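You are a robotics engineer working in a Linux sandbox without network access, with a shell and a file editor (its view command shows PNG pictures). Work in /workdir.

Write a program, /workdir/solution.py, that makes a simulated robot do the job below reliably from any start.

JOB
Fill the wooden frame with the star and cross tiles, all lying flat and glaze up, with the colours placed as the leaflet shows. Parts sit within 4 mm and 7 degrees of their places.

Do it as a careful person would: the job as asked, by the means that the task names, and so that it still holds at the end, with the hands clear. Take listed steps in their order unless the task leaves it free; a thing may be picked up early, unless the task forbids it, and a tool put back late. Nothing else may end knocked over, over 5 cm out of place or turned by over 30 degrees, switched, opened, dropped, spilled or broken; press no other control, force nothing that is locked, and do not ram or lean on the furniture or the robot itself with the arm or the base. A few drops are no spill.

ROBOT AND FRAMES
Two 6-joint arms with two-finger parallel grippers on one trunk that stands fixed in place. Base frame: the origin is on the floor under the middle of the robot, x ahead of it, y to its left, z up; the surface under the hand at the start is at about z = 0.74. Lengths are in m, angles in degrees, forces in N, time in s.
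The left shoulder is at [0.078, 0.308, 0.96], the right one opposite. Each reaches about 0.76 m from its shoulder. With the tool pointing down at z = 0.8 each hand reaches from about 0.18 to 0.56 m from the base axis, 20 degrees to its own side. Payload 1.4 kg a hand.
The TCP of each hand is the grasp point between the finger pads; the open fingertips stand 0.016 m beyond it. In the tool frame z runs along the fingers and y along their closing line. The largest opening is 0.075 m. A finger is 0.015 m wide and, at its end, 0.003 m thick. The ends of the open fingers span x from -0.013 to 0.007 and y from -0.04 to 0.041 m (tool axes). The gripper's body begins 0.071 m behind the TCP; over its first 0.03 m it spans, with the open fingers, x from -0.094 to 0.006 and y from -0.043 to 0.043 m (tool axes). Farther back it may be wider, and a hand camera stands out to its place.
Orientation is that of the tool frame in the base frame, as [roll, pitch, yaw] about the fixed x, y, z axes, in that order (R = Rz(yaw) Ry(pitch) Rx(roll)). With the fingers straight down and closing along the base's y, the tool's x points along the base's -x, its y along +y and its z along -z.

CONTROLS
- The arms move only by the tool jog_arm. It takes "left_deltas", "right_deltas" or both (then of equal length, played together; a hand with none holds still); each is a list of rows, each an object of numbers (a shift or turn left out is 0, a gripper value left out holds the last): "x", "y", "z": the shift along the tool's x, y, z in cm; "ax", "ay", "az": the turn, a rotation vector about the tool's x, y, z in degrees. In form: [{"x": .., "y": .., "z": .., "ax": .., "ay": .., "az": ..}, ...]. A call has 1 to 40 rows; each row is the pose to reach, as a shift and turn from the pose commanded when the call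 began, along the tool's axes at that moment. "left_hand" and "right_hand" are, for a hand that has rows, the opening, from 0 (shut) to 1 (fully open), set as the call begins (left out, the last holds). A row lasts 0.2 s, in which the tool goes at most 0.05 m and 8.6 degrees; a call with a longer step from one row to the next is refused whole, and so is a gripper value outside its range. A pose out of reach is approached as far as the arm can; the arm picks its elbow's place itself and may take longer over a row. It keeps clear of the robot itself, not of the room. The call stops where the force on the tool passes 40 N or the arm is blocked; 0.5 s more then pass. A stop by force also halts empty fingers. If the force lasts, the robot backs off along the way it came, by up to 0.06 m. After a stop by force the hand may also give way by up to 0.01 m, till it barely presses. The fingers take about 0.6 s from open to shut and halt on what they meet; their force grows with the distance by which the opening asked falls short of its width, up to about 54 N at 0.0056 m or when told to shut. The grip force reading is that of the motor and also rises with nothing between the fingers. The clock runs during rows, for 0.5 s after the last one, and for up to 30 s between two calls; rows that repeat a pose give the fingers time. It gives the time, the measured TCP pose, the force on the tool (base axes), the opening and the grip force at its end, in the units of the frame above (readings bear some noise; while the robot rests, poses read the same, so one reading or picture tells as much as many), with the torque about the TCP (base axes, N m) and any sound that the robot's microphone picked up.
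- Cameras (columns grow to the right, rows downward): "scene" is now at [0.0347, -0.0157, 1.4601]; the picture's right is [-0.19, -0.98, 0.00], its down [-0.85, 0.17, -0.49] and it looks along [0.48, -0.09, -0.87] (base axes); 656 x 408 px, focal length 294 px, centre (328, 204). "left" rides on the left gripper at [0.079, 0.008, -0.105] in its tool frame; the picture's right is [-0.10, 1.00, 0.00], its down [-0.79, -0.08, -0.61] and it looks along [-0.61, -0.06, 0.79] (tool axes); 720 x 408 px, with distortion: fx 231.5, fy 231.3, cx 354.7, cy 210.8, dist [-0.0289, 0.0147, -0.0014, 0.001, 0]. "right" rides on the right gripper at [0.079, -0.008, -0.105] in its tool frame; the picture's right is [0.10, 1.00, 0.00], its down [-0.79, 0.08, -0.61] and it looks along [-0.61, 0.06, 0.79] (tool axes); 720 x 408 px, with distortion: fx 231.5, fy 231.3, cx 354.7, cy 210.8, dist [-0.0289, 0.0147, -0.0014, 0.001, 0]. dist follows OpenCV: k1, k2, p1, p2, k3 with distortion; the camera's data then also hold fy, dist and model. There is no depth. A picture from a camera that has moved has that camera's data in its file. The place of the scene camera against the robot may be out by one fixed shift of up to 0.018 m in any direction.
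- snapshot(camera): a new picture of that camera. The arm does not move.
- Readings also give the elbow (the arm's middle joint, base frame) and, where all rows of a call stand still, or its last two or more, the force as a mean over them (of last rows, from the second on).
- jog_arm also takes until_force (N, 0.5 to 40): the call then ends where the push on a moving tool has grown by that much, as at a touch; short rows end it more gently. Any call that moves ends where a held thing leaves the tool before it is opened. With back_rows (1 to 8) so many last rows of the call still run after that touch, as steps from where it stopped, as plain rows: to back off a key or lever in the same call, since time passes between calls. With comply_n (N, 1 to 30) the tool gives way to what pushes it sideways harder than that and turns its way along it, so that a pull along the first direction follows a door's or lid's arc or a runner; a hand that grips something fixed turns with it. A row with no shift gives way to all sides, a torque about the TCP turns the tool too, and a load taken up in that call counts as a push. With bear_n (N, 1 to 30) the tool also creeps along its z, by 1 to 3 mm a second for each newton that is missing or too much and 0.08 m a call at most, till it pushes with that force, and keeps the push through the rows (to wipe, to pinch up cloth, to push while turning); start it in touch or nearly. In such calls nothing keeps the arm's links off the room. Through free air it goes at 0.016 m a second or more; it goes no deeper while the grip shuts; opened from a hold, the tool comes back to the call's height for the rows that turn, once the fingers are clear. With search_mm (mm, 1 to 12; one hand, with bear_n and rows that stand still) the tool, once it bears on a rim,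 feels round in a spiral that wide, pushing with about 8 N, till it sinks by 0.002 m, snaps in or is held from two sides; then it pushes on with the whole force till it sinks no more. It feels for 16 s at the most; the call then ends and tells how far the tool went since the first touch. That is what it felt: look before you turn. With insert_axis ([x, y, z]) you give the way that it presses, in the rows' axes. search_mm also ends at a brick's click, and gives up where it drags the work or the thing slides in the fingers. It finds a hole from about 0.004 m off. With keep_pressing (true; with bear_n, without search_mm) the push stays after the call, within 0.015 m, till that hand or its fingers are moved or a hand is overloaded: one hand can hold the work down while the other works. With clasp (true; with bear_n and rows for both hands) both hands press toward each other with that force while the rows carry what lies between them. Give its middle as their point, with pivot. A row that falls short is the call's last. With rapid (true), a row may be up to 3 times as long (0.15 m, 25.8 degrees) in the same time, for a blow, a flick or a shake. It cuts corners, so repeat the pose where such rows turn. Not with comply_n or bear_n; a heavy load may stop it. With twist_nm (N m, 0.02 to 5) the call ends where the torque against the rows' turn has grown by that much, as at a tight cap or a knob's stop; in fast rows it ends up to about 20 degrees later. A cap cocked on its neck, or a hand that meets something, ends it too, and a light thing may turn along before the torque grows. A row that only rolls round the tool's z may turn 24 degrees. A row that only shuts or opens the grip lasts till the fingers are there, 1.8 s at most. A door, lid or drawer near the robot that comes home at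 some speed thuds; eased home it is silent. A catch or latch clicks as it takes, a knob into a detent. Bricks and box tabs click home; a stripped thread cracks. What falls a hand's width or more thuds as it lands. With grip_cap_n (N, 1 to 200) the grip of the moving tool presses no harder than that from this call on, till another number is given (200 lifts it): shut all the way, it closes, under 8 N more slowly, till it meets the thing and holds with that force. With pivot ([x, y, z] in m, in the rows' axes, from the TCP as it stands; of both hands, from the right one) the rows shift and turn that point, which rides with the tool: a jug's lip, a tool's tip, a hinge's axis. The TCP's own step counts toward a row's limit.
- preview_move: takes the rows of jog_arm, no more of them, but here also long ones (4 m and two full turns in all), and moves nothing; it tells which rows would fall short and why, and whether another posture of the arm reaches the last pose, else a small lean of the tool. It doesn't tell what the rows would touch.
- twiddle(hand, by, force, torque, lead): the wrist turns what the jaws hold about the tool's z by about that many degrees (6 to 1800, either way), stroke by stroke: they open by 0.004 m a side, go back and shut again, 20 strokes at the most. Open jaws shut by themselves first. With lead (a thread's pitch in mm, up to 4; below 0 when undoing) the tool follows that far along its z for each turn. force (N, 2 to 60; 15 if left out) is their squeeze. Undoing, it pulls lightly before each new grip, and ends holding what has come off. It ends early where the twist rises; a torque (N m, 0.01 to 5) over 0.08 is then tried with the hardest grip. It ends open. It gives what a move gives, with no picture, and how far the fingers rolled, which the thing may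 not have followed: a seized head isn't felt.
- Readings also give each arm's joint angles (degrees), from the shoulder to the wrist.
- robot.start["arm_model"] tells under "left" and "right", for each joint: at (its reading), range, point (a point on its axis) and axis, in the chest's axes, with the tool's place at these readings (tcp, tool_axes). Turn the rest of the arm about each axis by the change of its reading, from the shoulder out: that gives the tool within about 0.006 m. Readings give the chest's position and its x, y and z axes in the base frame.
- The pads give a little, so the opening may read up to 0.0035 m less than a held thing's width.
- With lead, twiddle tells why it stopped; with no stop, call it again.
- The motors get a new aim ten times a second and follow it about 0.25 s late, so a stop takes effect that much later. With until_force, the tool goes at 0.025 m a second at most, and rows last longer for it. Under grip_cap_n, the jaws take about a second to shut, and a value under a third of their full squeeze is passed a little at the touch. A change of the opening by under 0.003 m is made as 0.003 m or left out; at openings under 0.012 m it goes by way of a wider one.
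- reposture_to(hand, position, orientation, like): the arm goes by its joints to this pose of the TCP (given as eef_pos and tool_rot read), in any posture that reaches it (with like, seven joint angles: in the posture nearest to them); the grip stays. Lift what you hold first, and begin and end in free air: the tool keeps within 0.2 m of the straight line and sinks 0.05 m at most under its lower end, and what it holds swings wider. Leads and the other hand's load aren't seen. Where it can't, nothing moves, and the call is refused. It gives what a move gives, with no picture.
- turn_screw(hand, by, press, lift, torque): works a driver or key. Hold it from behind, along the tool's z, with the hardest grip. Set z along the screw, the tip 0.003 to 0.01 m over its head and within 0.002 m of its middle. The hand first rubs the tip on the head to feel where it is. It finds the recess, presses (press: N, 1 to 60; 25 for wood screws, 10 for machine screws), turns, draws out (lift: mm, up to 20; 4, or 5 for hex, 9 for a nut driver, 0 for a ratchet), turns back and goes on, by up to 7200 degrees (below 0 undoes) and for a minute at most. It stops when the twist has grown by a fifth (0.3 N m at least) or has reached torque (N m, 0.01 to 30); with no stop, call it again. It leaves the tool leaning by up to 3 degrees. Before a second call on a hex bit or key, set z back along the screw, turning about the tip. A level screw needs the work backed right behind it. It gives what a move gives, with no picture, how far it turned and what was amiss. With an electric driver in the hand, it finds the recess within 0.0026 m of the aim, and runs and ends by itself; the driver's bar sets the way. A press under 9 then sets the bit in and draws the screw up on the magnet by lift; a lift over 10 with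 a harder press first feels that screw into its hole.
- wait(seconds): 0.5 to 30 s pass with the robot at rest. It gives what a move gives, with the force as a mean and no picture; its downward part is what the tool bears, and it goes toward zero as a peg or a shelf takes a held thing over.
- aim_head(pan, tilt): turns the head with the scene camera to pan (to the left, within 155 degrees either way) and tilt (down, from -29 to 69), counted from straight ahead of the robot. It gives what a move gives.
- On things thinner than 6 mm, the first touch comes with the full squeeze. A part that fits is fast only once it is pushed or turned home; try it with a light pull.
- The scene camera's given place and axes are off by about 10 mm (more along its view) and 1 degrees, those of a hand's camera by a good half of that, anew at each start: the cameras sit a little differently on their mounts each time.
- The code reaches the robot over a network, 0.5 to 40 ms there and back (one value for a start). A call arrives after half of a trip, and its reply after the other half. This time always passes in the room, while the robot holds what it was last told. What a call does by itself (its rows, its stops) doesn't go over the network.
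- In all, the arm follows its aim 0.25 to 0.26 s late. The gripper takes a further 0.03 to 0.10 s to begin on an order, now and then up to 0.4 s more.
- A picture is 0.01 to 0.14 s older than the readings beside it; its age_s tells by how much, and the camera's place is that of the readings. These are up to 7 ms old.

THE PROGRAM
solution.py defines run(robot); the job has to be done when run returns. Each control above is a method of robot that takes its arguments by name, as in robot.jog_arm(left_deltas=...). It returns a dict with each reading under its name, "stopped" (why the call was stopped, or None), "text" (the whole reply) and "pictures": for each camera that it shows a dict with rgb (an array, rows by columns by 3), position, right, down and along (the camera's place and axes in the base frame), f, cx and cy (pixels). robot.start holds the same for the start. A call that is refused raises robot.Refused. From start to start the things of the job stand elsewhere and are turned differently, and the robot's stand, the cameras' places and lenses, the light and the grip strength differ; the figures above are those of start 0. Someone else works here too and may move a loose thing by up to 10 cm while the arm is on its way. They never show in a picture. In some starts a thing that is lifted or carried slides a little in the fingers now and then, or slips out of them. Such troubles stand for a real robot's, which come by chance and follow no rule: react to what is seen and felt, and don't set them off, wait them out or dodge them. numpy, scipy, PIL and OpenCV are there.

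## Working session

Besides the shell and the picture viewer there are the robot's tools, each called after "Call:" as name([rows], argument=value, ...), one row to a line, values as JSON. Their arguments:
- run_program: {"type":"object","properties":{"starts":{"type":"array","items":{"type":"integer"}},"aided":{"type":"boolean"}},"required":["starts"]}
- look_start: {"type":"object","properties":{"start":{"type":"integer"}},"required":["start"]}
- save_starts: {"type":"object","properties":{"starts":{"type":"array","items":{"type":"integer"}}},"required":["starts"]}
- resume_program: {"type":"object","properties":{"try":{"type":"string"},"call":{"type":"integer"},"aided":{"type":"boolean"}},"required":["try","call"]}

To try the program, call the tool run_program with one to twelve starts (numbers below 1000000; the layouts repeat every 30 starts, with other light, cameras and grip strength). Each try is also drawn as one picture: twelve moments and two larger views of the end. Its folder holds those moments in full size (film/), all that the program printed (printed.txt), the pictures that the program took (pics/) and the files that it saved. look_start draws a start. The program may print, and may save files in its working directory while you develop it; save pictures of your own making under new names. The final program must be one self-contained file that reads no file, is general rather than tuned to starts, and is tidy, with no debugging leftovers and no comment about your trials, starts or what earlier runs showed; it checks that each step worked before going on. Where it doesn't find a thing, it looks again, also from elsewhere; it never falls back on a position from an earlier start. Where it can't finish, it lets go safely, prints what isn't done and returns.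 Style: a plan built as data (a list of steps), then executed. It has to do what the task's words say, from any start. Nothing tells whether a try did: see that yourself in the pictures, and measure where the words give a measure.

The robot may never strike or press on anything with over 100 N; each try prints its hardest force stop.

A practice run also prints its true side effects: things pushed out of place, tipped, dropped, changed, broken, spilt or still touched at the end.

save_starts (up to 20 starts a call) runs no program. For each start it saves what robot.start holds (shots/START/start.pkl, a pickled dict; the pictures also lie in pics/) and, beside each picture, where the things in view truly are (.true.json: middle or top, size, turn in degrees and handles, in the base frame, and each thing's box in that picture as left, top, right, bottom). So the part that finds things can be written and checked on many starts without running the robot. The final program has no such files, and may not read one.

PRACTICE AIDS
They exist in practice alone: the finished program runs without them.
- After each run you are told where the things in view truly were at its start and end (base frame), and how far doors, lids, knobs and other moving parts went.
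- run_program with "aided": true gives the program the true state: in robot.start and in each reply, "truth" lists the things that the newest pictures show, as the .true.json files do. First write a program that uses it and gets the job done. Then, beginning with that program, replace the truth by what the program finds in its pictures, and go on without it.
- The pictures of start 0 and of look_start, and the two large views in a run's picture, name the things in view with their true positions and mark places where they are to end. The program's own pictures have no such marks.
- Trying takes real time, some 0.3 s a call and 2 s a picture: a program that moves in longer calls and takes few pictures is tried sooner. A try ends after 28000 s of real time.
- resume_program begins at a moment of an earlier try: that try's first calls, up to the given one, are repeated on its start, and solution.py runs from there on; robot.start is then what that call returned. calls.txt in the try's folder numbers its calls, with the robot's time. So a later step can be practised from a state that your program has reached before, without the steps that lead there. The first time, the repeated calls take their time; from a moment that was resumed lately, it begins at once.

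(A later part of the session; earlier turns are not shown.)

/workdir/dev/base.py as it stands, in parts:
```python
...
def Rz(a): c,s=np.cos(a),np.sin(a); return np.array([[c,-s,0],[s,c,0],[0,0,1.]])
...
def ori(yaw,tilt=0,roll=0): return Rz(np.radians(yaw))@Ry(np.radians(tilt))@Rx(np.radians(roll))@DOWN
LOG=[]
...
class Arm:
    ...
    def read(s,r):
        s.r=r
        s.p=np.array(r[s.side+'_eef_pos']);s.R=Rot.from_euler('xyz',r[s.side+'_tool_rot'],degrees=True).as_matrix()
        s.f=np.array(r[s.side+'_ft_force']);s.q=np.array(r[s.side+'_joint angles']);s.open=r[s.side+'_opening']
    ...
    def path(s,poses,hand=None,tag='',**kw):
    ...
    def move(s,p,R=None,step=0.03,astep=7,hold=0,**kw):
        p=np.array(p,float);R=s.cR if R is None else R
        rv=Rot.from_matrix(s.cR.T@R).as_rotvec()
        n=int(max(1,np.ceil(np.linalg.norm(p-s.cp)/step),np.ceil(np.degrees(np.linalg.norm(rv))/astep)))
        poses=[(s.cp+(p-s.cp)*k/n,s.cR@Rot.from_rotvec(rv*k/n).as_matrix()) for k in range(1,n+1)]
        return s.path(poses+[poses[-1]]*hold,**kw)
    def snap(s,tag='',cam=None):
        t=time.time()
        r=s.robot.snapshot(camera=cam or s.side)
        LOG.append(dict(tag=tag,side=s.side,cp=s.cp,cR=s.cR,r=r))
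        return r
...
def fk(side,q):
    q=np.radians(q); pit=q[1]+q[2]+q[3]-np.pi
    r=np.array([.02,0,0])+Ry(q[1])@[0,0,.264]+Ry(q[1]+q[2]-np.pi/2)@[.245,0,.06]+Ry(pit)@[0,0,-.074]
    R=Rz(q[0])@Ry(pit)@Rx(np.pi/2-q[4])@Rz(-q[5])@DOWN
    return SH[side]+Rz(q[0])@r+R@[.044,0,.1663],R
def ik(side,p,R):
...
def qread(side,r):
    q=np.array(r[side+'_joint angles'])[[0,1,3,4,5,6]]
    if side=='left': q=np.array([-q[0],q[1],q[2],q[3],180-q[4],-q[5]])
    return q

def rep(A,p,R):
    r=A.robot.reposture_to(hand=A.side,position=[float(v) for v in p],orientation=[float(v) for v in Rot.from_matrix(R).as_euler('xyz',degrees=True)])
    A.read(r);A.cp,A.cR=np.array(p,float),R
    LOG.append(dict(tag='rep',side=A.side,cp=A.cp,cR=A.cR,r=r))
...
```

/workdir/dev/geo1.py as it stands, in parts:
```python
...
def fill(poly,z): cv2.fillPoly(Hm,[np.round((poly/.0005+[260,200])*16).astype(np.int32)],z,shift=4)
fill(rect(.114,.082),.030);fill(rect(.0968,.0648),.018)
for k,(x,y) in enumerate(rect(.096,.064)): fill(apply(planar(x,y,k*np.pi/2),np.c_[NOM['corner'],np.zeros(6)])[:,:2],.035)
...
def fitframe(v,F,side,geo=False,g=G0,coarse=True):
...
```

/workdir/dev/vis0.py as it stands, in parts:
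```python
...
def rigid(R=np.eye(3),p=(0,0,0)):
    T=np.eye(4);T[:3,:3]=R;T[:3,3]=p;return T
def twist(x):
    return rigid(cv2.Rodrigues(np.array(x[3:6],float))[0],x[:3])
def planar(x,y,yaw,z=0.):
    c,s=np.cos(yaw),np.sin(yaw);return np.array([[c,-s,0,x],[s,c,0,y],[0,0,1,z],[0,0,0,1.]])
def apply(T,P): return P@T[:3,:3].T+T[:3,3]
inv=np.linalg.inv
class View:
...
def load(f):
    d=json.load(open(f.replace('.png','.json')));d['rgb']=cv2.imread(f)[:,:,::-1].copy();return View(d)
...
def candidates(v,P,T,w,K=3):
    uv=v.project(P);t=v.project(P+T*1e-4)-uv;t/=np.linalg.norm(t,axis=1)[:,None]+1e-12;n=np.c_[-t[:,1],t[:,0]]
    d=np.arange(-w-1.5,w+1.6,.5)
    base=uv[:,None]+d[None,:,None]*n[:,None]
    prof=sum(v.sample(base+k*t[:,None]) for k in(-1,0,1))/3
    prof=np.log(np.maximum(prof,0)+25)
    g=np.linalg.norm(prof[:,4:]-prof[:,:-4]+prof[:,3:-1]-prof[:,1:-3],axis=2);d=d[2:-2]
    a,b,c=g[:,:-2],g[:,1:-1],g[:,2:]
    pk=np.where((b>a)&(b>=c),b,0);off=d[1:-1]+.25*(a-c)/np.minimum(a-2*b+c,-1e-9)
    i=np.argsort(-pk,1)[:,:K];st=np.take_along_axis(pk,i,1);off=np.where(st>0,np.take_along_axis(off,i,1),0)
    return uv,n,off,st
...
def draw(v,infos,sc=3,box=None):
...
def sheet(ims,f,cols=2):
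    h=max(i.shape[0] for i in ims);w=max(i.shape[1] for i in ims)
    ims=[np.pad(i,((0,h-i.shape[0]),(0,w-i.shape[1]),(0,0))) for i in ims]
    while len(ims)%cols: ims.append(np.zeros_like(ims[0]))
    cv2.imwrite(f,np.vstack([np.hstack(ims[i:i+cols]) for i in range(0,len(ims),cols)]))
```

View /workdir/dev/a.png

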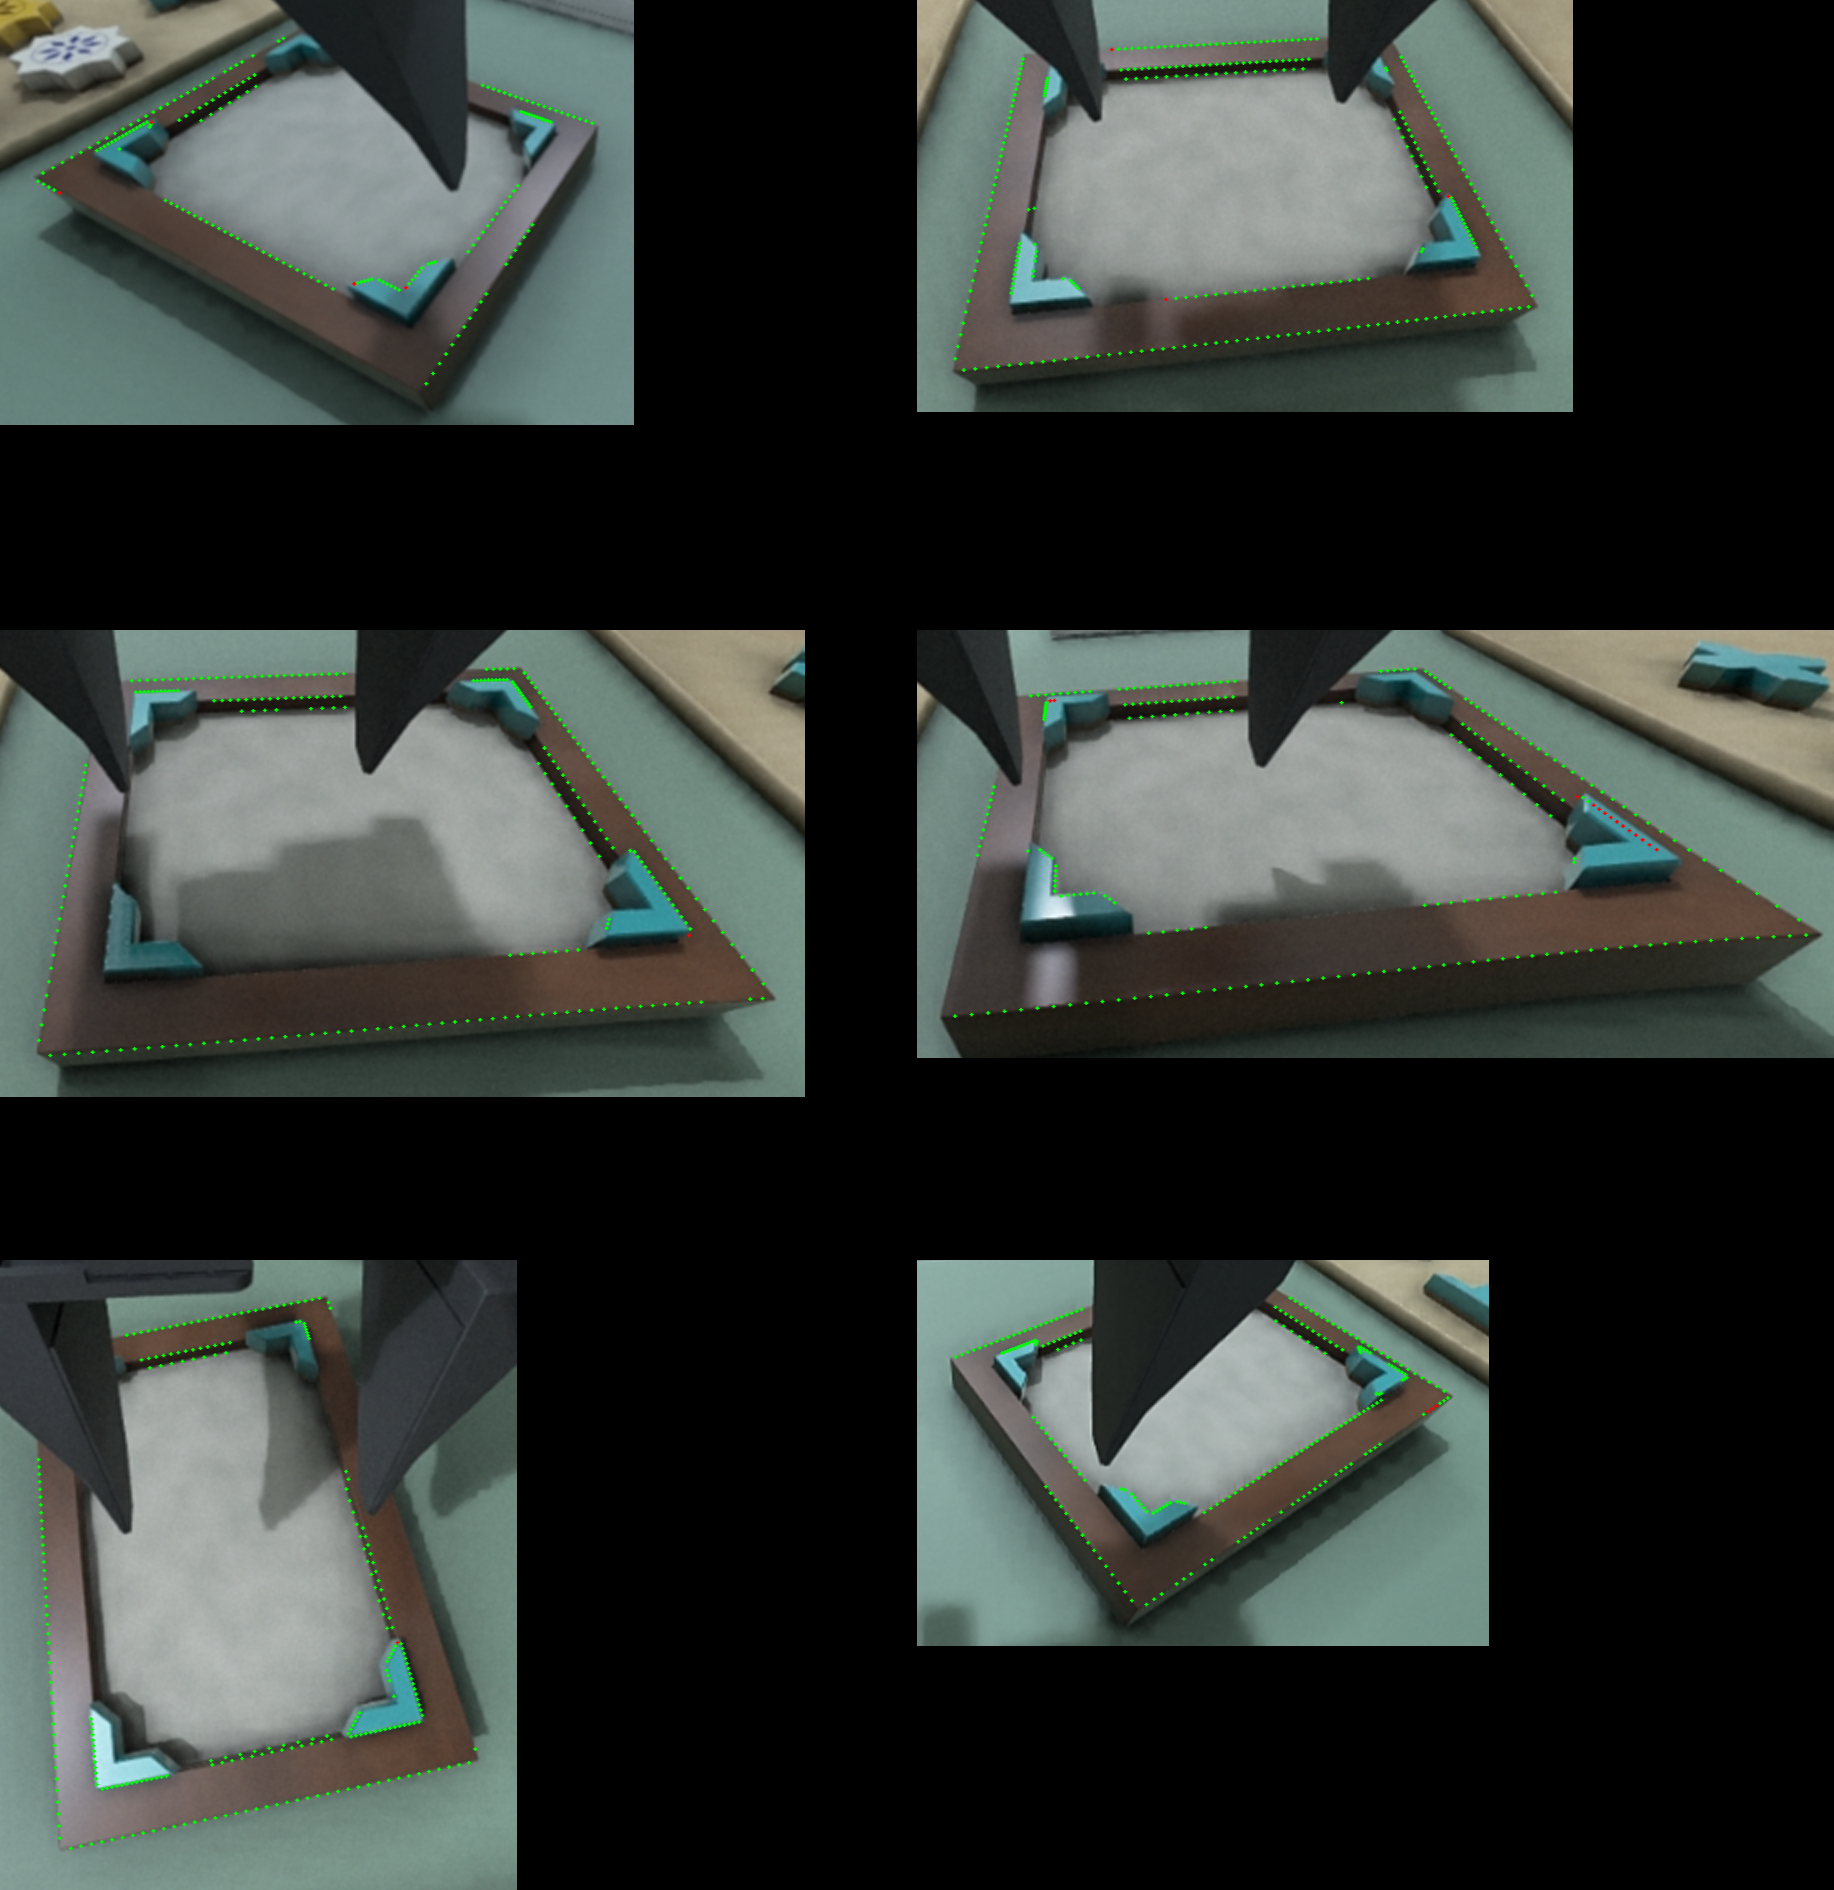

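```bash
cd /workdir; sed -i 's/^G0=.*/G0=np.array([.027,.0185,.0964,.0644,.0006,0.,.0822])/; s/fill(rect(.114,.082),.030)/fill(rect(.114,.082),.027)/' dev/geo1.py; cat > dev/an2.py <<'E'
import sys; sys.path.insert(0,'dev')
from base import *
from geo1 import *
np.set_printoptions(precision=2,suppress=True,linewidth=200,formatter={'float':lambda v:'%6.2f'%v})
log=pickle.load(open('runs/006_start29/log.pkl','rb'))
F=planar(.464,-.027,np.radians(-83),.74)
e0=None
for l in log:
    r=l['r']
    if 'clock' in r: last=r;continue
    if l['tag']!='stair':continue
    s=l['side'];v=View(r['pictures'][s]);q=qread(s,last)
    T=rigid(Rot.from_euler('xyz',last[s+'_tool_rot'],degrees=True).as_matrix(),last[s+'_eef_pos'])
    if e0 is None: X=inv(T)@v.T;print(X)
    C,x,I=fitframe(v,F,s)
    Tt=C@inv(X);Tr=v.T@inv(X);e=ik(s,Tt[:3,3],Tt[:3,:3])-ik(s,Tr[:3,3],Tr[:3,:3])
    dp=(Tt[:3,3]-Tr[:3,3])*1000
    if e0 is None:e0=e;print(e0)
    print('%.2f'%I['score'],q,'true-read',e-e0,'tcp',dp,'cam-read',(Tr[:3,3]-T[:3,3])*1000,r['pictures'][s]['age_s'])
E
python3 dev/an2.py
```

```text
[[ -0.10  -0.79  -0.61   0.08]
 [  1.00  -0.08  -0.06   0.01]
 [ -0.00  -0.61   0.79  -0.10]
 [  0.00   0.00   0.00   1.00]]
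[ -0.08  -0.55  -1.16   1.78  -0.51  -3.12]
0.81 [-25.90  39.50  81.80  55.60  90.20  -6.80] true-read [  0.00   0.00   0.00   0.00   0.00   0.00] tcp [ -0.36  -1.41   8.86] cam-read [ -0.00   0.00  -0.00] 0.05
0.81 [-25.70  39.90  81.40  55.90  90.40  -5.80] true-read [ -0.24  -0.12   0.25  -0.36  -0.17  -0.11] tcp [ -0.60  -2.68   8.49] cam-read [  0.27   0.46  -0.07] 0.044
0.80 [-25.70  40.50  80.80  56.80  90.50  -5.10] true-read [ -0.34  -0.12   0.19  -0.35  -0.30  -0.13] tcp [ -0.52  -3.14   8.73] cam-read [  0.12   0.28  -0.07] 0.052
0.82 [-25.60  40.80  80.50  57.80  91.20  -4.20] true-read [ -0.42  -0.20   0.45  -0.64  -0.32  -0.11] tcp [ -0.75  -3.53   8.15] cam-read [  0.55   0.61  -0.03] 0.026
0.84 [-25.40  41.30  80.20  58.70  91.70  -3.60] true-read [ -0.39  -0.09   0.26  -0.57  -0.33  -0.12] tcp [ -0.13  -3.49   8.19] cam-read [  0.25   0.43  -0.08] 0.044
0.85 [-24.90  41.70  79.70  59.70  92.70  -2.90] true-read [ -0.34  -0.08   0.29  -0.71  -0.36  -0.01] tcp [  0.39  -3.18   7.89] cam-read [  0.03   0.36  -0.22] 0.051
0.84 [-24.90  41.80  79.10  59.90  92.80  -2.80] true-read [ -0.30  -0.09   0.35  -0.57  -0.20   0.02] tcp [ -0.53  -2.97   7.91] cam-read [  0.69   0.14   0.17] 0.035
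0.83 [-25.10  41.80  79.10  59.30  92.70  -2.90] true-read [ -0.15  -0.10   0.44  -0.62  -0.06   0.09] tcp [ -0.48  -2.25   7.63] cam-read [  0.32   0.33  -0.02] 0.043
0.82 [-25.20  41.70  79.20  58.20  92.10  -3.70] true-read [ -0.03   0.07   0.09  -0.22   0.03   0.17] tcp [ -0.29  -1.65   8.05] cam-read [  0.33   0.27  -0.07] 0.051
0.82 [-25.20  41.70  79.20  57.60  91.30  -4.50] true-read [ -0.02   0.04   0.06  -0.08  -0.03   0.08] tcp [ -0.49  -1.34   8.43] cam-read [  0.30   0.12  -0.18] 0.035
0.84 [-25.70  41.70  79.60  56.40  90.70  -5.20] true-read [ -0.04  -0.17   0.58  -0.54  -0.01  -0.06] tcp [ -0.97  -1.44   7.65] cam-read [  0.36   0.19  -0.08] 0.043
0.81 [-26.00  41.70  80.20  55.40  89.70  -6.20] true-read [ -0.04  -0.04   0.28  -0.33   0.03   0.00] tcp [ -0.49  -1.79   7.93] cam-read [  0.02   0.27  -0.24] 0.037
0.82 [-26.30  41.60  80.60  54.30  88.90  -7.10] true-read [ -0.09  -0.12   0.58  -0.56   0.00  -0.06] tcp [ -1.02  -1.88   7.21] cam-read [  0.16   0.33  -0.24] 0.021
0.82 [-26.50  41.60  80.60  53.60  88.20  -7.60] true-read [ -0.09  -0.14   0.71  -0.65   0.03  -0.04] tcp [ -1.32  -1.77   6.87] cam-read [  0.46   0.40   0.11] 0.029
0.79 [-27.00  40.90  81.50  52.20  87.30  -8.70] true-read [ -0.06  -0.09   0.54  -0.41   0.05   0.00] tcp [ -1.40  -1.56   7.22] cam-read [  0.39   0.14   0.11] 0.046
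0.77 [-27.10  40.40  82.00  51.20  86.70  -9.40] true-read [ -0.06  -0.03   0.30  -0.07   0.03   0.04] tcp [ -1.47  -1.38   7.84] cam-read [  0.07   0.24  -0.20] 0.03
0.76 [-27.10  40.40  82.00  51.00  86.60  -9.50] true-read [ -0.12   0.11   0.01   0.06  -0.01   0.00] tcp [ -0.96  -2.03   7.99] cam-read [  0.22   0.54  -0.08] 0.048
0.77 [-27.10  40.40  82.00  51.70  86.70  -9.10] true-read [ -0.23  -0.23   0.61  -0.44  -0.20  -0.21] tcp [ -1.61  -2.20   7.83] cam-read [  0.06   0.25  -0.01] 0.032
0.77 [-26.80  40.50  82.00  52.80  87.40  -8.30] true-read [ -0.39  -0.04   0.21  -0.16  -0.24  -0.07] tcp [ -1.46  -3.26   8.24] cam-read [  0.34   0.38   0.00] 0.04
0.77 [-26.80  40.50  81.80  53.80  88.10  -7.50] true-read [ -0.45  -0.03   0.15  -0.08  -0.28  -0.11] tcp [ -1.64  -3.47   8.46] cam-read [  0.22   0.28   0.12] 0.024
0.78 [-26.30  40.50  81.00  55.10  88.90  -6.90] true-read [ -0.44  -0.21   0.50  -0.42  -0.34  -0.27] tcp [ -1.82  -3.28   8.21] cam-read [  0.29   0.24   0.10] 0.032
0.79 [-26.10  40.50  80.90  56.00  89.70  -6.00] true-read [ -0.44  -0.04   0.18  -0.28  -0.31  -0.14] tcp [ -1.15  -3.57   8.31] cam-read [  0.54   0.43   0.08] 0.049
0.81 [-25.90  40.60  80.40  57.10  90.60  -5.10] true-read [ -0.42  -0.13   0.27  -0.38  -0.32  -0.12] tcp [ -1.02  -3.40   8.51] cam-read [  0.23   0.33   0.09] 0.024
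0.82 [-25.70  41.10  79.90  58.10  91.10  -4.60] true-read [ -0.35  -0.09   0.33  -0.63  -0.25   0.08] tcp [ -0.25  -3.30   7.87] cam-read [  0.21   0.16  -0.25] 0.031
0.82 [-25.20  41.30  79.90  58.80  92.00  -3.80] true-read [ -0.36  -0.05   0.22  -0.64  -0.33   0.02] tcp [  0.30  -3.37   7.97] cam-read [  0.23   0.27  -0.33] 0.049
0.82 [-24.90  41.90  79.30  60.00  92.80  -2.70] true-read [ -0.36  -0.12   0.32  -0.60  -0.32  -0.10] tcp [ -0.27  -3.20   8.16] cam-read [  0.48   0.40   0.16] 0.023
```

```bash
cd /workdir; ls runs/005_start4/pics/*.png | head -12 | tr '\n' ' '; ls runs/005_start4/pics/*right.png | tr '\n' ' '; cd runs/005_start4/pics; cat > /workdir/dev/grid.py <<'E'
import sys,cv2,numpy as np
# grid.py out scale gamma cols x0,y0,x1,y1 files  (raw picture coords, with ticks)
out,sc,g,cols=sys.argv[1],int(sys.argv[2]),float(sys.argv[3]),int(sys.argv[4]);x0,y0,x1,y1=map(int,sys.argv[5].split(','))
ims=[]
for f in sys.argv[6:]:
    im=cv2.imread(f);im=(255*(im[y0:y1,x0:x1]/255.)**g).astype(np.uint8)
    im=cv2.resize(im,None,fx=sc,fy=sc,interpolation=cv2.INTER_CUBIC)
    for x in range(-(-x0//20)*20,x1,20):
        for y in range(-(-y0//20)*20,y1,20):
            cv2.circle(im,(int((x-x0+.5)*sc),int((y-y0+.5)*sc)),1,(0,0,255),-1)
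        cv2.putText(im,str(x),(int((x-x0+.5)*sc)-12,12),0,.4,(0,0,255),1)
    for y in range(-(-y0//20)*20,y1,20): cv2.putText(im,str(y),(0,int((y-y0+.5)*sc)+4),0,.4,(0,0,255),1)
    ims.append(im)
while len(ims)%cols: ims.append(np.zeros_like(ims[0]))
cv2.imwrite(out,np.vstack([np.hstack(ims[i:i+cols]) for i in range(0,len(ims),cols)]))
E
L=($(ls *left.png)); python3 /workdir/dev/grid.py /workdir/dev/a.png 4 0.6 1 150,170,570,345 ${L[1]} ${L[5]}
```

```text
runs/005_start4/pics/000_left.png runs/005_start4/pics/000_right.png runs/005_start4/pics/000_scene.png runs/005_start4/pics/004_left.png runs/005_start4/pics/006_left.png runs/005_start4/pics/009_left.png runs/005_start4/pics/011_left.png runs/005_start4/pics/013_left.png runs/005_start4/pics/016_left.png runs/005_start4/pics/019_left.png runs/005_start4/pics/021_left.png runs/005_start4/pics/023_left.png runs/005_start4/pics/000_right.png runs/005_start4/pics/080_right.png runs/005_start4/pics/082_right.png runs/005_start4/pics/084_right.png runs/005_start4/pics/087_right.png runs/005_start4/pics/089_right.png runs/005_start4/pics/091_right.png 
```

View /workdir/dev/a.png

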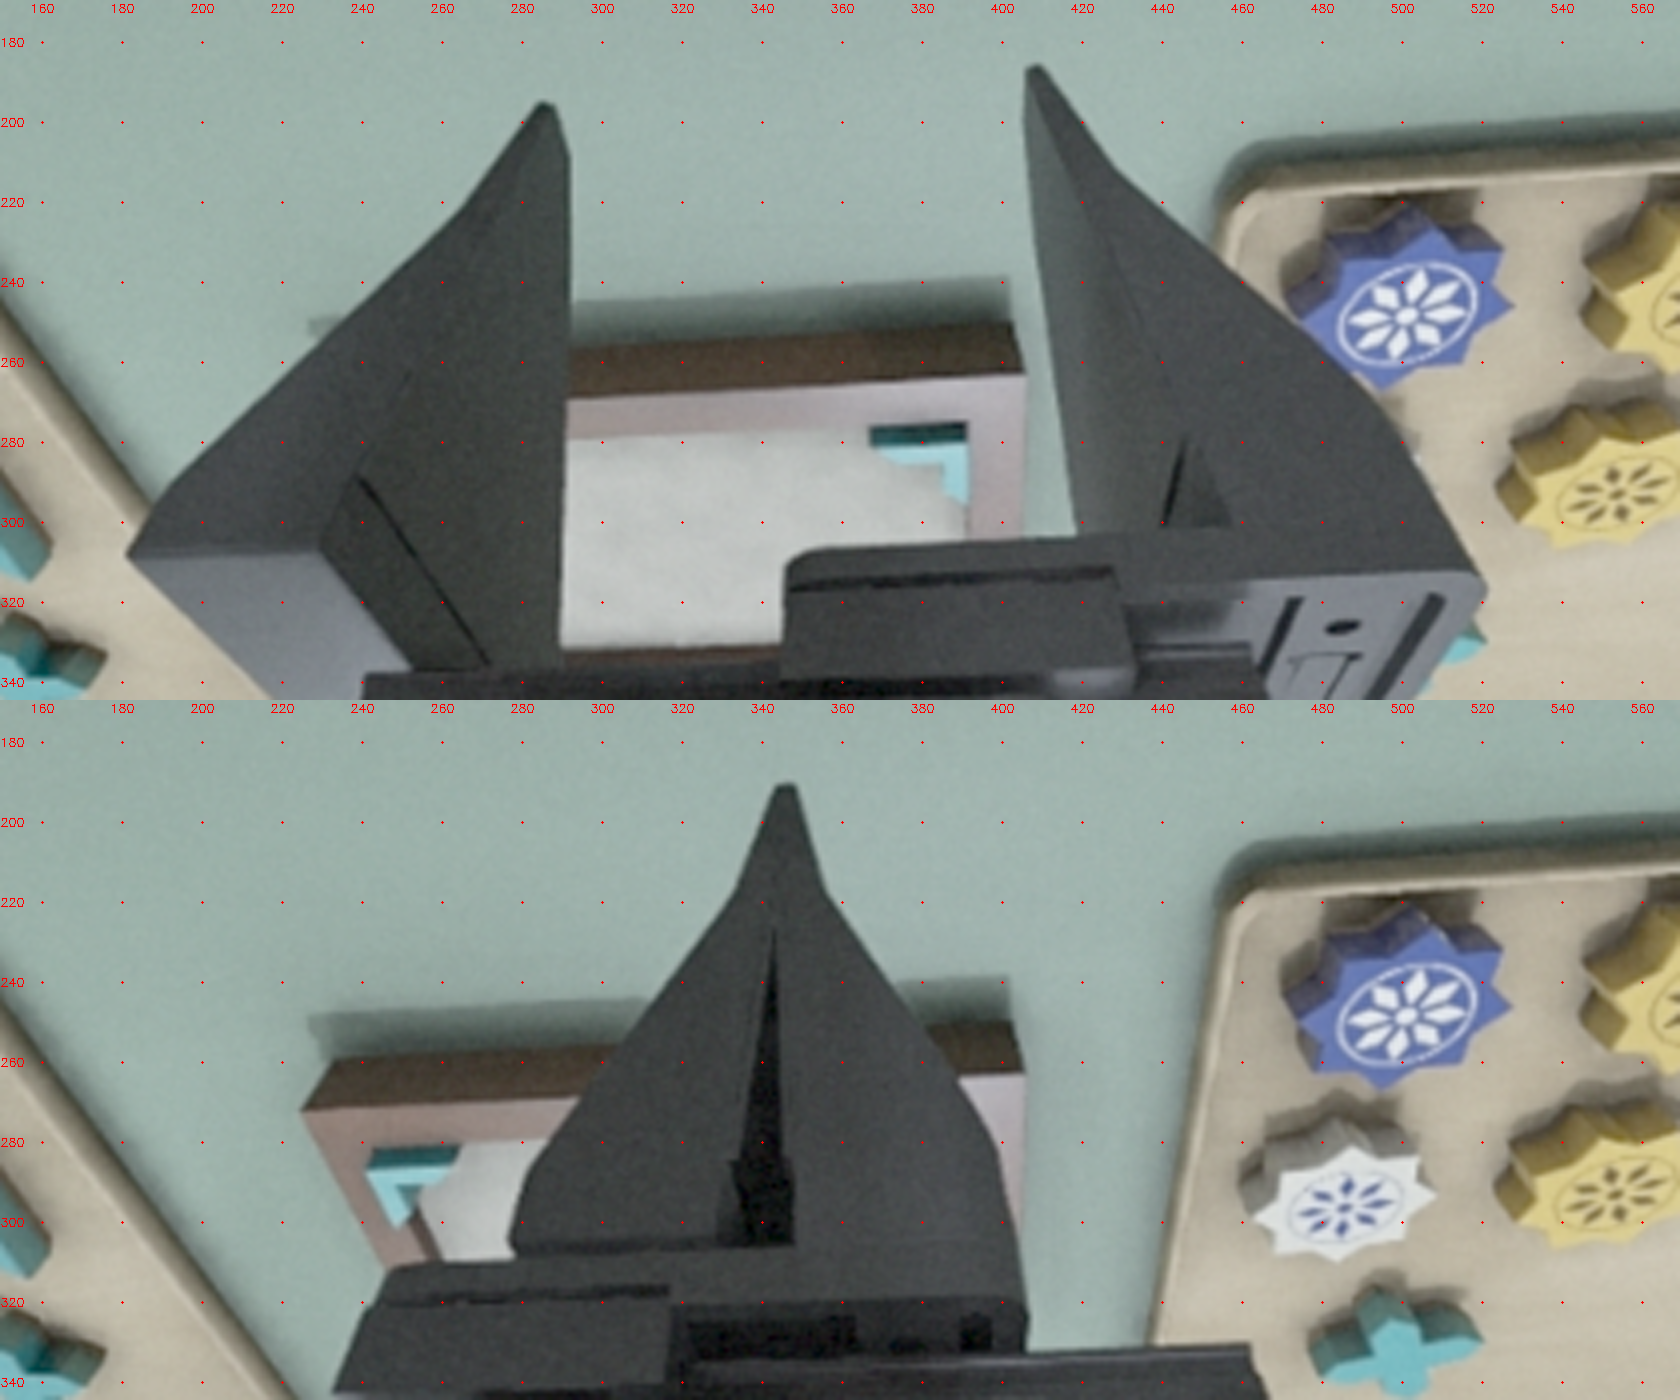

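```bash
cd /workdir; cat > dev/geo2.py <<'E'
import sys,glob,pickle; sys.path.insert(0,'dev')
from vis0 import *
np.set_printoptions(precision=2,suppress=True,linewidth=200)
d0=pickle.load(open('shots/0/start.pkl','rb'))
def tool(r,s): return rigid(Rot.from_euler('xyz',r[s+'_tool_rot'],degrees=True).as_matrix(),r[s+'_eef_pos'])
X={s:inv(tool(d0,s))@View(d0['pictures'][s]).T for s in('left','right')}
def tri(a,b):
    v=load('runs/005_start4/pics/004_left.png');K=np.array([[v.f[0],0,v.c[0]],[0,v.f[1],v.c[1]],[0,0,1]])
    ra,rb=[X['left'][:3,:3]@np.r_[cv2.undistortPoints(np.array([[p]],float),K,v.dist)[0,0],1] for p in(a,b)]
    t=np.linalg.lstsq(np.c_[ra,-rb],[0,-.0375,0],rcond=None)[0]
    return (X['left'][:3,3]+t[1]*rb)*1000
if __name__=='__main__':
  for a,b in (((284,195),(343,190.5)),((265,222),(333,217)),((192,292),(282,286)),((181,308),(277,303))): print(tri(a,b))
  v=load('runs/005_start4/pics/004_left.png');K=np.array([[v.f[0],0,v.c[0]],[0,v.f[1],v.c[1]],[0,0,1]])
  for p,y in (((292,208),-1),((289.5,331),-1),((288,195.5),-1),((405.5,198),1),((418.5,302),1),((406,186),1),((239,289),-1),((272,334),-1)):
    r=X['left'][:3,:3]@np.r_[cv2.undistortPoints(np.array([[p]],float),K,v.dist)[0,0],1]
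    print(p,(X['left'][:3,3]+r*(y*.0375-0.0043-X['left'][1,3])/r[1])*1000)
E
python3 dev/geo2.py
```

```text
[ 2.23 -7.06 16.26]
[  2.4  -11.41  -9.3 ]
[  3.77 -28.34 -51.6 ]
[  4.08 -28.29 -59.02]
(292, 208) [ -7.32 -41.8   15.39]
(289.5, 331) [-49.05 -41.8  -44.42]
(288, 195.5) [  2.4  -41.8   15.61]
(405.5, 198) [-12.8   33.2   23.94]
(418.5, 302) [-51.82  33.2  -29.41]
(406, 186) [-3.31 33.2  23.99]
(239, 289) [  9.46 -41.8  -55.92]
(272, 334) [-27.87 -41.8  -55.45]
```

```bash
cd /workdir; cat > dev/geo3.py <<'E'
import sys,glob,pickle; sys.path.insert(0,'dev')
from geo2 import *
g0=np.array([2.3,1.4,16, 2.4,5.7,-9.3, 3.7,22.6,-51.6, -6,0,16, -45,0,-38])/1000
def fing(g,o):
    V=g.reshape(5,3);V6=V[0]*[1,0,1];P=[];T=[]
    for a,b,n,t0,t1 in ((V[0],V[1],14,.08,.92),(V[1],V[2],20,.06,.8),(V[3],V[4],22,.04,.8),(V6,V[3],4,.25,.75),(V[0],V6,1,.5,.5)):
        P.append(a+np.linspace(t0,t1,n)[:,None]*(b-a));T.append(np.tile((b-a)/np.linalg.norm(b-a),(n,1)))
    P=np.vstack(P)+[0,o/2,0];T=np.vstack(T);m=[1,-1,1]
    inner=np.r_[np.zeros(34),np.ones(26),0]>0
    return np.vstack([P,P*m]),np.vstack([T,T*m]),np.r_[inner,inner]
sets=[]
for s in range(30):
    d=pickle.load(open(f'shots/{s}/start.pkl','rb'))
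    for h in('left','right'): sets.append((h,[(View(d['pictures'][h]),d[h+'_opening'])]))
for run,h in (('005_start4','left'),('005_start4','right'),('005_start15','left'),('005_start15','right'),('006_start29','left')):
    fs=sorted(glob.glob(f'runs/{run}/pics/*_{h}.png'))[1:6]
    sets.append((h,[(load(f),o) for f,o in zip(fs,(.075,.056,.0378,.019,0.))]))
def fitset(h,vs,g,x,gs,stages):
    Hs=0;bs=0;infos=[]
    for v,o in vs:
        def model(x):
            P,T,_=fing(g+x[6:] if len(x)>6 else g,o);M=inv(X[h]@twist(x));return apply(M,P),T@M[:3,:3].T
        vis=lambda x,P,uv:~fing(g,o)[2]|(o>.03)
        if gs is None:
            x,I=fit(v,model,x,[.004]*3+[.008]*3,vis,stages,x0=np.zeros(6));return x,I
        y,I=fit(v,model,np.r_[x,np.zeros(15)],[.001]*3+[.004]*3+[.001]*15,vis,(3,2,2))
        Hd=I['J'].T@(I['J']*I['w'][:,None])/.5;Hs=Hs+Hd;bs=bs+Hd@y+I['J'].T@(I['w']*I['res'])/.5;infos.append(I)
    return Hs,bs,infos
g=g0.copy();xs=[]
for h,vs in sets:
    best=None
    for dx in np.arange(-.006,.007,.004):
      for dy in np.arange(-.006,.007,.004):
        x,I=fitset(h,vs,g,np.array([dx,dy,0,0,0,0]),None,(8,5,3,2))
        if best is None or I['score']>best[1]['score']:best=x,I
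    xs.append(best[0])
pr=np.diag(1/np.array([.0035]*3+[.006]*3)**2);gp=np.diag([1/.01**2]*15);gp[10,10]=gp[13,13]=1e10;gp[8,8]=gp[14,14]=1e9
for it in range(4):
    Hg=gp.copy();bg=gp@(g0-g);keep=[]
    for (h,vs),x in zip(sets,xs):
        H,b,infos=fitset(h,vs,g,x,1,None);a=inv(H[:6,:6]+pr)
        Hg+=H[6:,6:]-H[6:,:6]@a@H[:6,6:];bg+=b[6:]-H[6:,:6]@a@b[:6];keep.append((a,b,H,infos))
    dg=np.linalg.solve(Hg,bg);g=g+dg
    xs=[a@(b[:6]-H[:6,6:]@dg) for a,b,H,_ in keep]
    print((g*1000).reshape(5,3).tolist().__repr__()[:0],g*1000)
xs=np.array(xs);print('mean',xs.mean(0)*1000,'std',xs.std(0)*1000,'max',abs(xs).max(0)*1000)
print(np.sort([k[3][0]['score'] for k in keep])[:10]);print(xs[-5:]*1000, xs[[8,9,30,31,58]]*1000,sep='\n')
sheet([draw(v,[I],3,(180,170,520,320)) for (v,o),I in zip(sets[-5][1],keep[-5][3])][::2]+[draw(sets[3][1][0][0],keep[3][3],3,(180,170,520,320))],'dev/a.png')
E
time python3 dev/geo3.py
```

```text
 [  6.19   1.84  14.39   6.61   6.53 -13.53   7.19  21.87 -51.6   -5.14  -0.    15.97 -43.33   0.01 -38.  ]
 [  6.07   2.17  13.12   6.94   6.41 -14.44   7.53  21.46 -51.6   -6.08   0.    14.8  -42.82   0.02 -38.  ]
 [  6.03   2.2   12.97   6.99   6.41 -14.67   7.56  21.39 -51.6   -6.3    0.    14.47 -42.75   0.02 -38.  ]
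 [  6.03   2.2   13.07   7.01   6.42 -14.63   7.53  21.45 -51.6   -6.35   0.    14.55 -42.81   0.02 -38.  ]
mean [-0.77  0.48 -0.63  0.04  1.35 -1.65] std [3.47 3.24 5.71 6.03 3.53 5.33] max [ 8.7   9.1  13.61 16.96  8.86 16.73]
[0.33 0.44 0.53 0.56 0.81 0.83 0.83 0.83 0.83 0.84]
[[ 4.63 -0.22 -6.3   9.88  2.6  -8.26]
 [-2.54 -1.86 -1.15  9.42  1.38 -4.31]
 [-4.77  1.36  6.99 10.91  0.27  2.78]
 [ 3.45  7.49  4.1   4.85  8.74 -5.68]
 [-2.98  6.05 -5.38  2.16  4.25 -4.34]]
[[ 4.94 -1.16 -6.73  2.27  1.42 -5.1 ]
 [-2.55 -2.75 -1.68  2.47  1.41 -5.32]
 [-4.6   0.67  6.4   5.37 -1.32  3.75]
 [ 4.08  6.98  3.44  0.29  4.52 -5.84]
 [-2.26  5.56 -6.16 -1.92 -0.45 -2.32]]
real	0m13.206s
user	0m12.899s
sys	0m0.460s
```

```bash
cd /workdir; python3 - <<'E'
s=open('dev/vis0.py').read()
s=s.replace("    prof=np.log(np.maximum(prof,0)+25)\n","    prof=prof/(prof.mean((1,2),keepdims=True)+25)\n")
open('dev/vis0.py','w').write(s)
E
sed -i 's/for it in range(4)/for it in range(6)/' dev/geo3.py; python3 dev/geo3.py | tail -14 | head -4;  python3 dev/geo1.py | cut -c1-90
```

```text
 [  6.14   2.33  13.53   7.17   6.51 -14.46   7.73  21.53 -51.6   -6.59   0.    15.11 -43.39   0.02 -38.  ]
 [  6.14   2.33  13.54   7.16   6.51 -14.44   7.74  21.53 -51.6   -6.59   0.    15.11 -43.39   0.02 -38.  ]
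mean [-0.66  0.52 -0.69  0.02  0.69 -1.49] std [3.54 3.27 5.8  7.57 3.27 5.15] max [ 8.63  8.3  13.66 39.06  8.53 16.44]
[0.41 0.53 0.56 0.61 0.83 0.83 0.84 0.85 0.85 0.85]
002_right score 0.36 rms 0.28 geo [ 32.19  18.96 103.96  67.26   1.5    0.    80.06] cam e
014_right score 0.83 rms 0.20 geo [26.55 18.67 96.11 64.32  0.74  0.   82.81] cam err [ 14
035_left score 0.85 rms 0.18 geo [26.1  16.96 96.65 64.39  1.15  0.   81.8 ] cam err [-13.
037_left score 0.84 rms 0.19 geo [27.6  19.02 96.48 64.03  0.05  0.   81.55] cam err [-13.
039_left score 0.88 rms 0.21 geo [26.61 17.93 96.54 64.38  1.14  1.56 81.73] cam err [-13.
042_left score 0.80 rms 0.27 geo [27.56 18.38 96.62 64.29  0.51  0.   82.05] cam err [-5.3
020_left score 0.87 rms 0.20 geo [26.98 18.26 96.59 64.55  0.76  0.   81.83] cam err [-2.9
039_left score 0.87 rms 0.23 geo [26.92 18.33 96.58 64.65  0.77  0.6  82.72] cam err [-3.9
058_left score 0.86 rms 0.23 geo [26.92 18.21 96.62 64.72  0.87 -1.62 81.95] cam err [-4.3
[26.87 17.95 96.77 64.54  0.82  1.2  81.9 ] [0.08 0.13 0.07 0.06 0.04 0.55 0.07]
```

```bash
cd /workdir; python3 dev/geo3.py >/dev/null
```

```text
(no output)
```

View /workdir/dev/a.png

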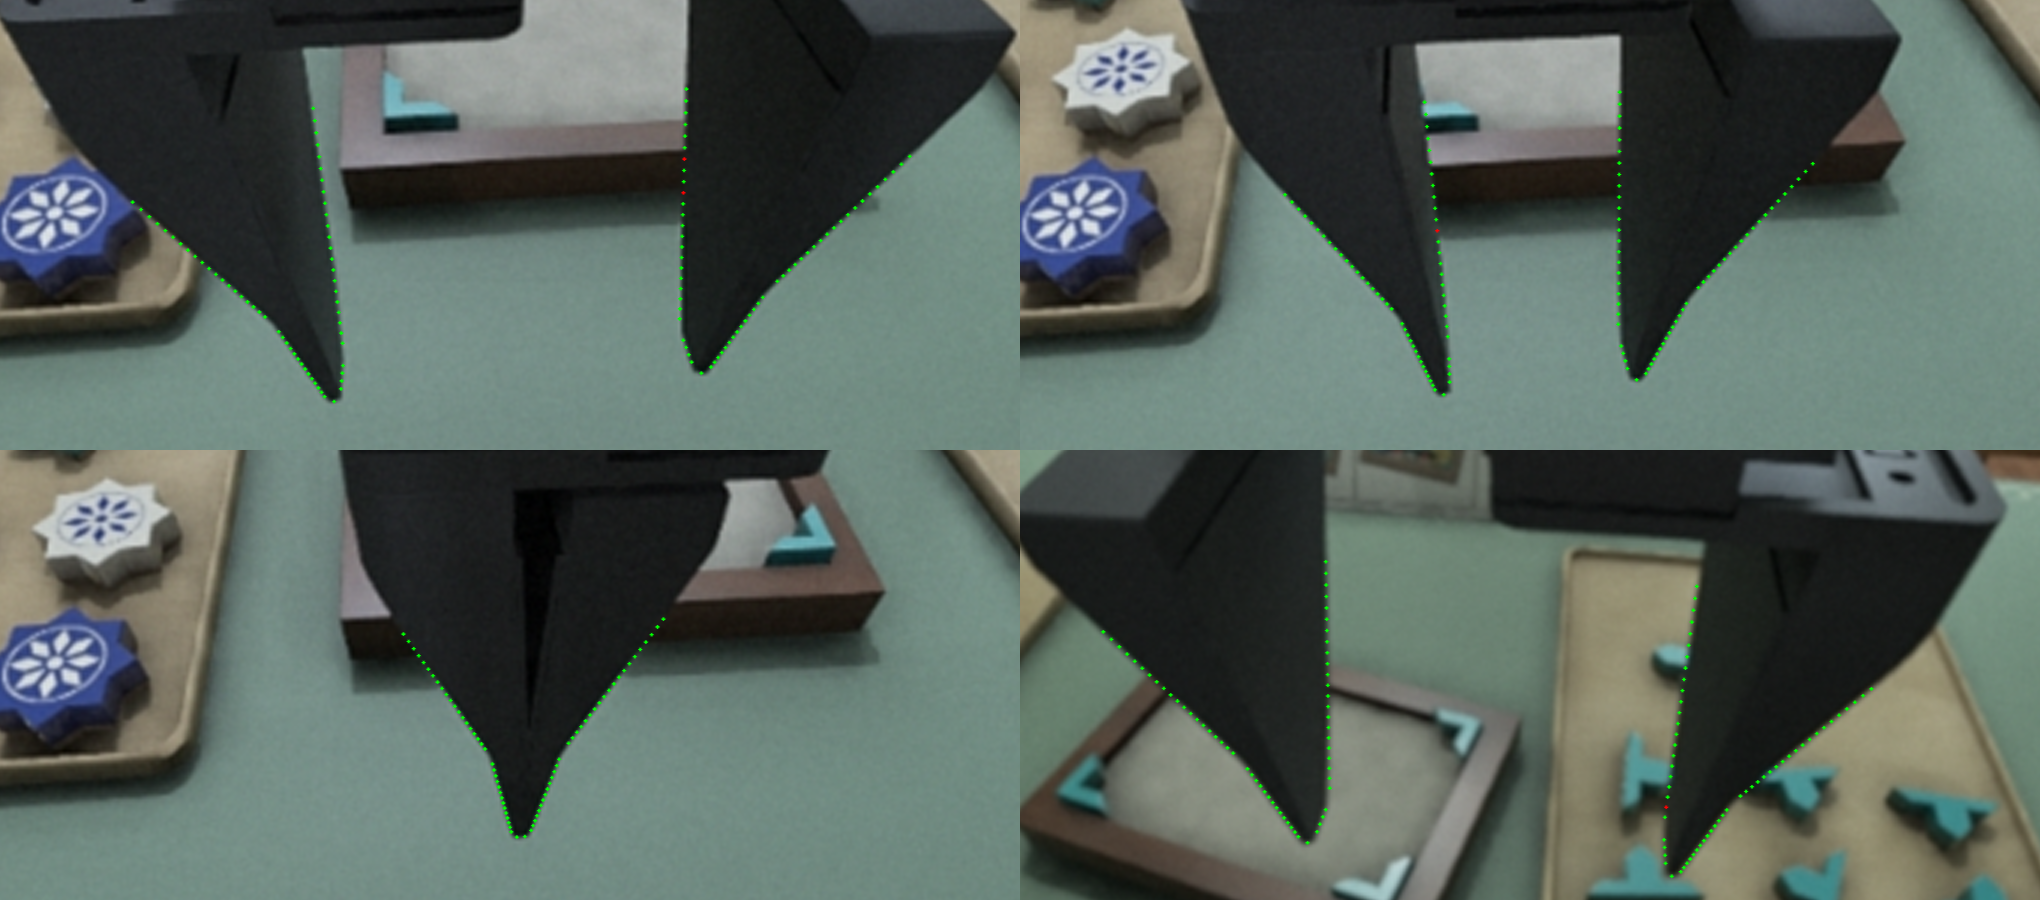

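```bash
cd /workdir; cat > dev/e3.py <<'E'
def main(robot):
    L,Rr=Arm(robot,'left'),Arm(robot,'right')
    rng=np.random.default_rng(1)
    D=np.array([.35,1.2,.8,.6,.7,.6])
    for A,sg,pose in ((L,1,([0.33,0.10,0.83],ori(-20,0))),(Rr,-1,([0.40,0.02,0.83],ori(20,-5)))):
        rep(A,[0.26,0.2*sg,0.88],ori(0,15))
        A.move(*pose,hold=2,tag='go')
        q0=ik(A.side,A.cp,A.cR)
        for k in range(70):
            q=ik(A.side,A.p,A.R)
            d=rng.choice([.1,.2,.3,.45,.6,.9,1.3],6)*np.where(rng.normal(size=6)*1.0>q-q0,1,-1)
            A.path([fk(A.side,q+d+np.sign(d)*D)]*3,tag='step');LOG[-1]['d']=d
        A.move([0.28,0.35*sg,0.95],ori(0,0))
    F=[t for t in robot.start['truth'] if 'frame' in t['name']][0]
    c=np.array(F['centre']);yaw=F['yaw']+90;v=Rz(np.radians(yaw))[:,0]
    p=c-v*0.03;R=ori(yaw,-25)
    L.move([p[0],p[1],0.84],R,hold=2,tag='f');L.snap()
    L.move([p[0],p[1],0.762],R,step=.015,hold=2,tag='f');L.snap()
    L.move([p[0]-.08,p[1],0.762],R,step=.01,hold=2,tag='f');L.snap()
    L.move([p[0]-.15,p[1],0.762],R,step=.01,hold=2,tag='f');L.snap()
    L.move([p[0]-.14,p[1],0.86],R,step=.02,hold=2,tag='f');L.snap()
E
cat dev/base.py dev/e3.py > solution.py
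```

```text
(no output)
```

Call:
run_program(starts=[4], aided=true)

```text
start 4: the program ran to its end; ended at 182 s after 156 calls; force stops 0; side effects: none; picture: runs/007_start4/film.png
truly, at the start (base frame, m): tile frame middle [0.489, 0.08, 0.757], turned -92.0 degrees; blue star tile middle [0.405, 0.307, 0.754], turned -92.0 degrees; yellow star tile middle [0.493, 0.392, 0.754], turned -66.0 degrees; cross tile middle [0.587, 0.342, 0.754], turned -72.0 degrees; yellow star tile middle [0.408, 0.396, 0.754], turned -53.0 degrees; white star tile middle [0.49, 0.304, 0.754], turned -40.0 degrees; white star tile middle [0.497, 0.481, 0.754], turned -79.0 degrees; blue star tile middle [0.412, 0.484, 0.754], turned -27.0 degrees; half cross tile middle [0.386, -0.181, 0.754], turned -86.0 degrees; cross tile middle [0.55, -0.227, 0.754], turned -101.0 degrees; half cross tile middle [0.384, -0.362, 0.754], turned -99.0 degrees; half cross tile middle [0.385, -0.267, 0.754], turned -21.0 degrees; half cross tile middle [0.435, -0.359, 0.754], turned 84.0 degrees; half cross tile middle [0.446, -0.275, 0.754], turned 99.0 degrees; half cross tile middle [0.452, -0.19, 0.754], turned 174.0 degrees; yellow t-shirt middle [0.351, -0.559, 0.773], its own corners (two of the hem, then the upper outer ends) [[0.287, -0.554, 0.741], [0.325, -0.564, 0.741], [0.376, -0.652, 0.741], [0.301, -0.48, 0.741]], the middle of its top edge [0.448, -0.575, 0.741], 22% lying open
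truly, at the end (base frame, m): tile frame middle [0.483, 0.08, 0.757], turned -90.0 degrees; blue star tile middle [0.405, 0.307, 0.754], turned -92.0 degrees; yellow star tile middle [0.493, 0.392, 0.754], turned -66.0 degrees; cross tile middle [0.587, 0.342, 0.754], turned -72.0 degrees; yellow star tile middle [0.408, 0.396, 0.754], turned -53.0 degrees; white star tile middle [0.49, 0.304, 0.754], turned -40.0 degrees; white star tile middle [0.497, 0.481, 0.754], turned -79.0 degrees; blue star tile middle [0.412, 0.484, 0.754], turned -27.0 degrees; half cross tile middle [0.386, -0.181, 0.754], turned -86.0 degrees; cross tile middle [0.55, -0.227, 0.754], turned -101.0 degrees; half cross tile middle [0.384, -0.362, 0.754], turned -99.0 degrees; half cross tile middle [0.385, -0.267, 0.754], turned -21.0 degrees; half cross tile middle [0.435, -0.359, 0.754], turned 84.0 degrees; half cross tile middle [0.446, -0.275, 0.754], turned 99.0 degrees; half cross tile middle [0.452, -0.19, 0.754], turned 174.0 degrees; yellow t-shirt middle [0.351, -0.559, 0.773], its own corners (two of the hem, then the upper outer ends) [[0.287, -0.554, 0.741], [0.325, -0.564, 0.741], [0.376, -0.652, 0.741], [0.301, -0.48, 0.741]], the middle of its top edge [0.448, -0.575, 0.741], 22% lying open
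```

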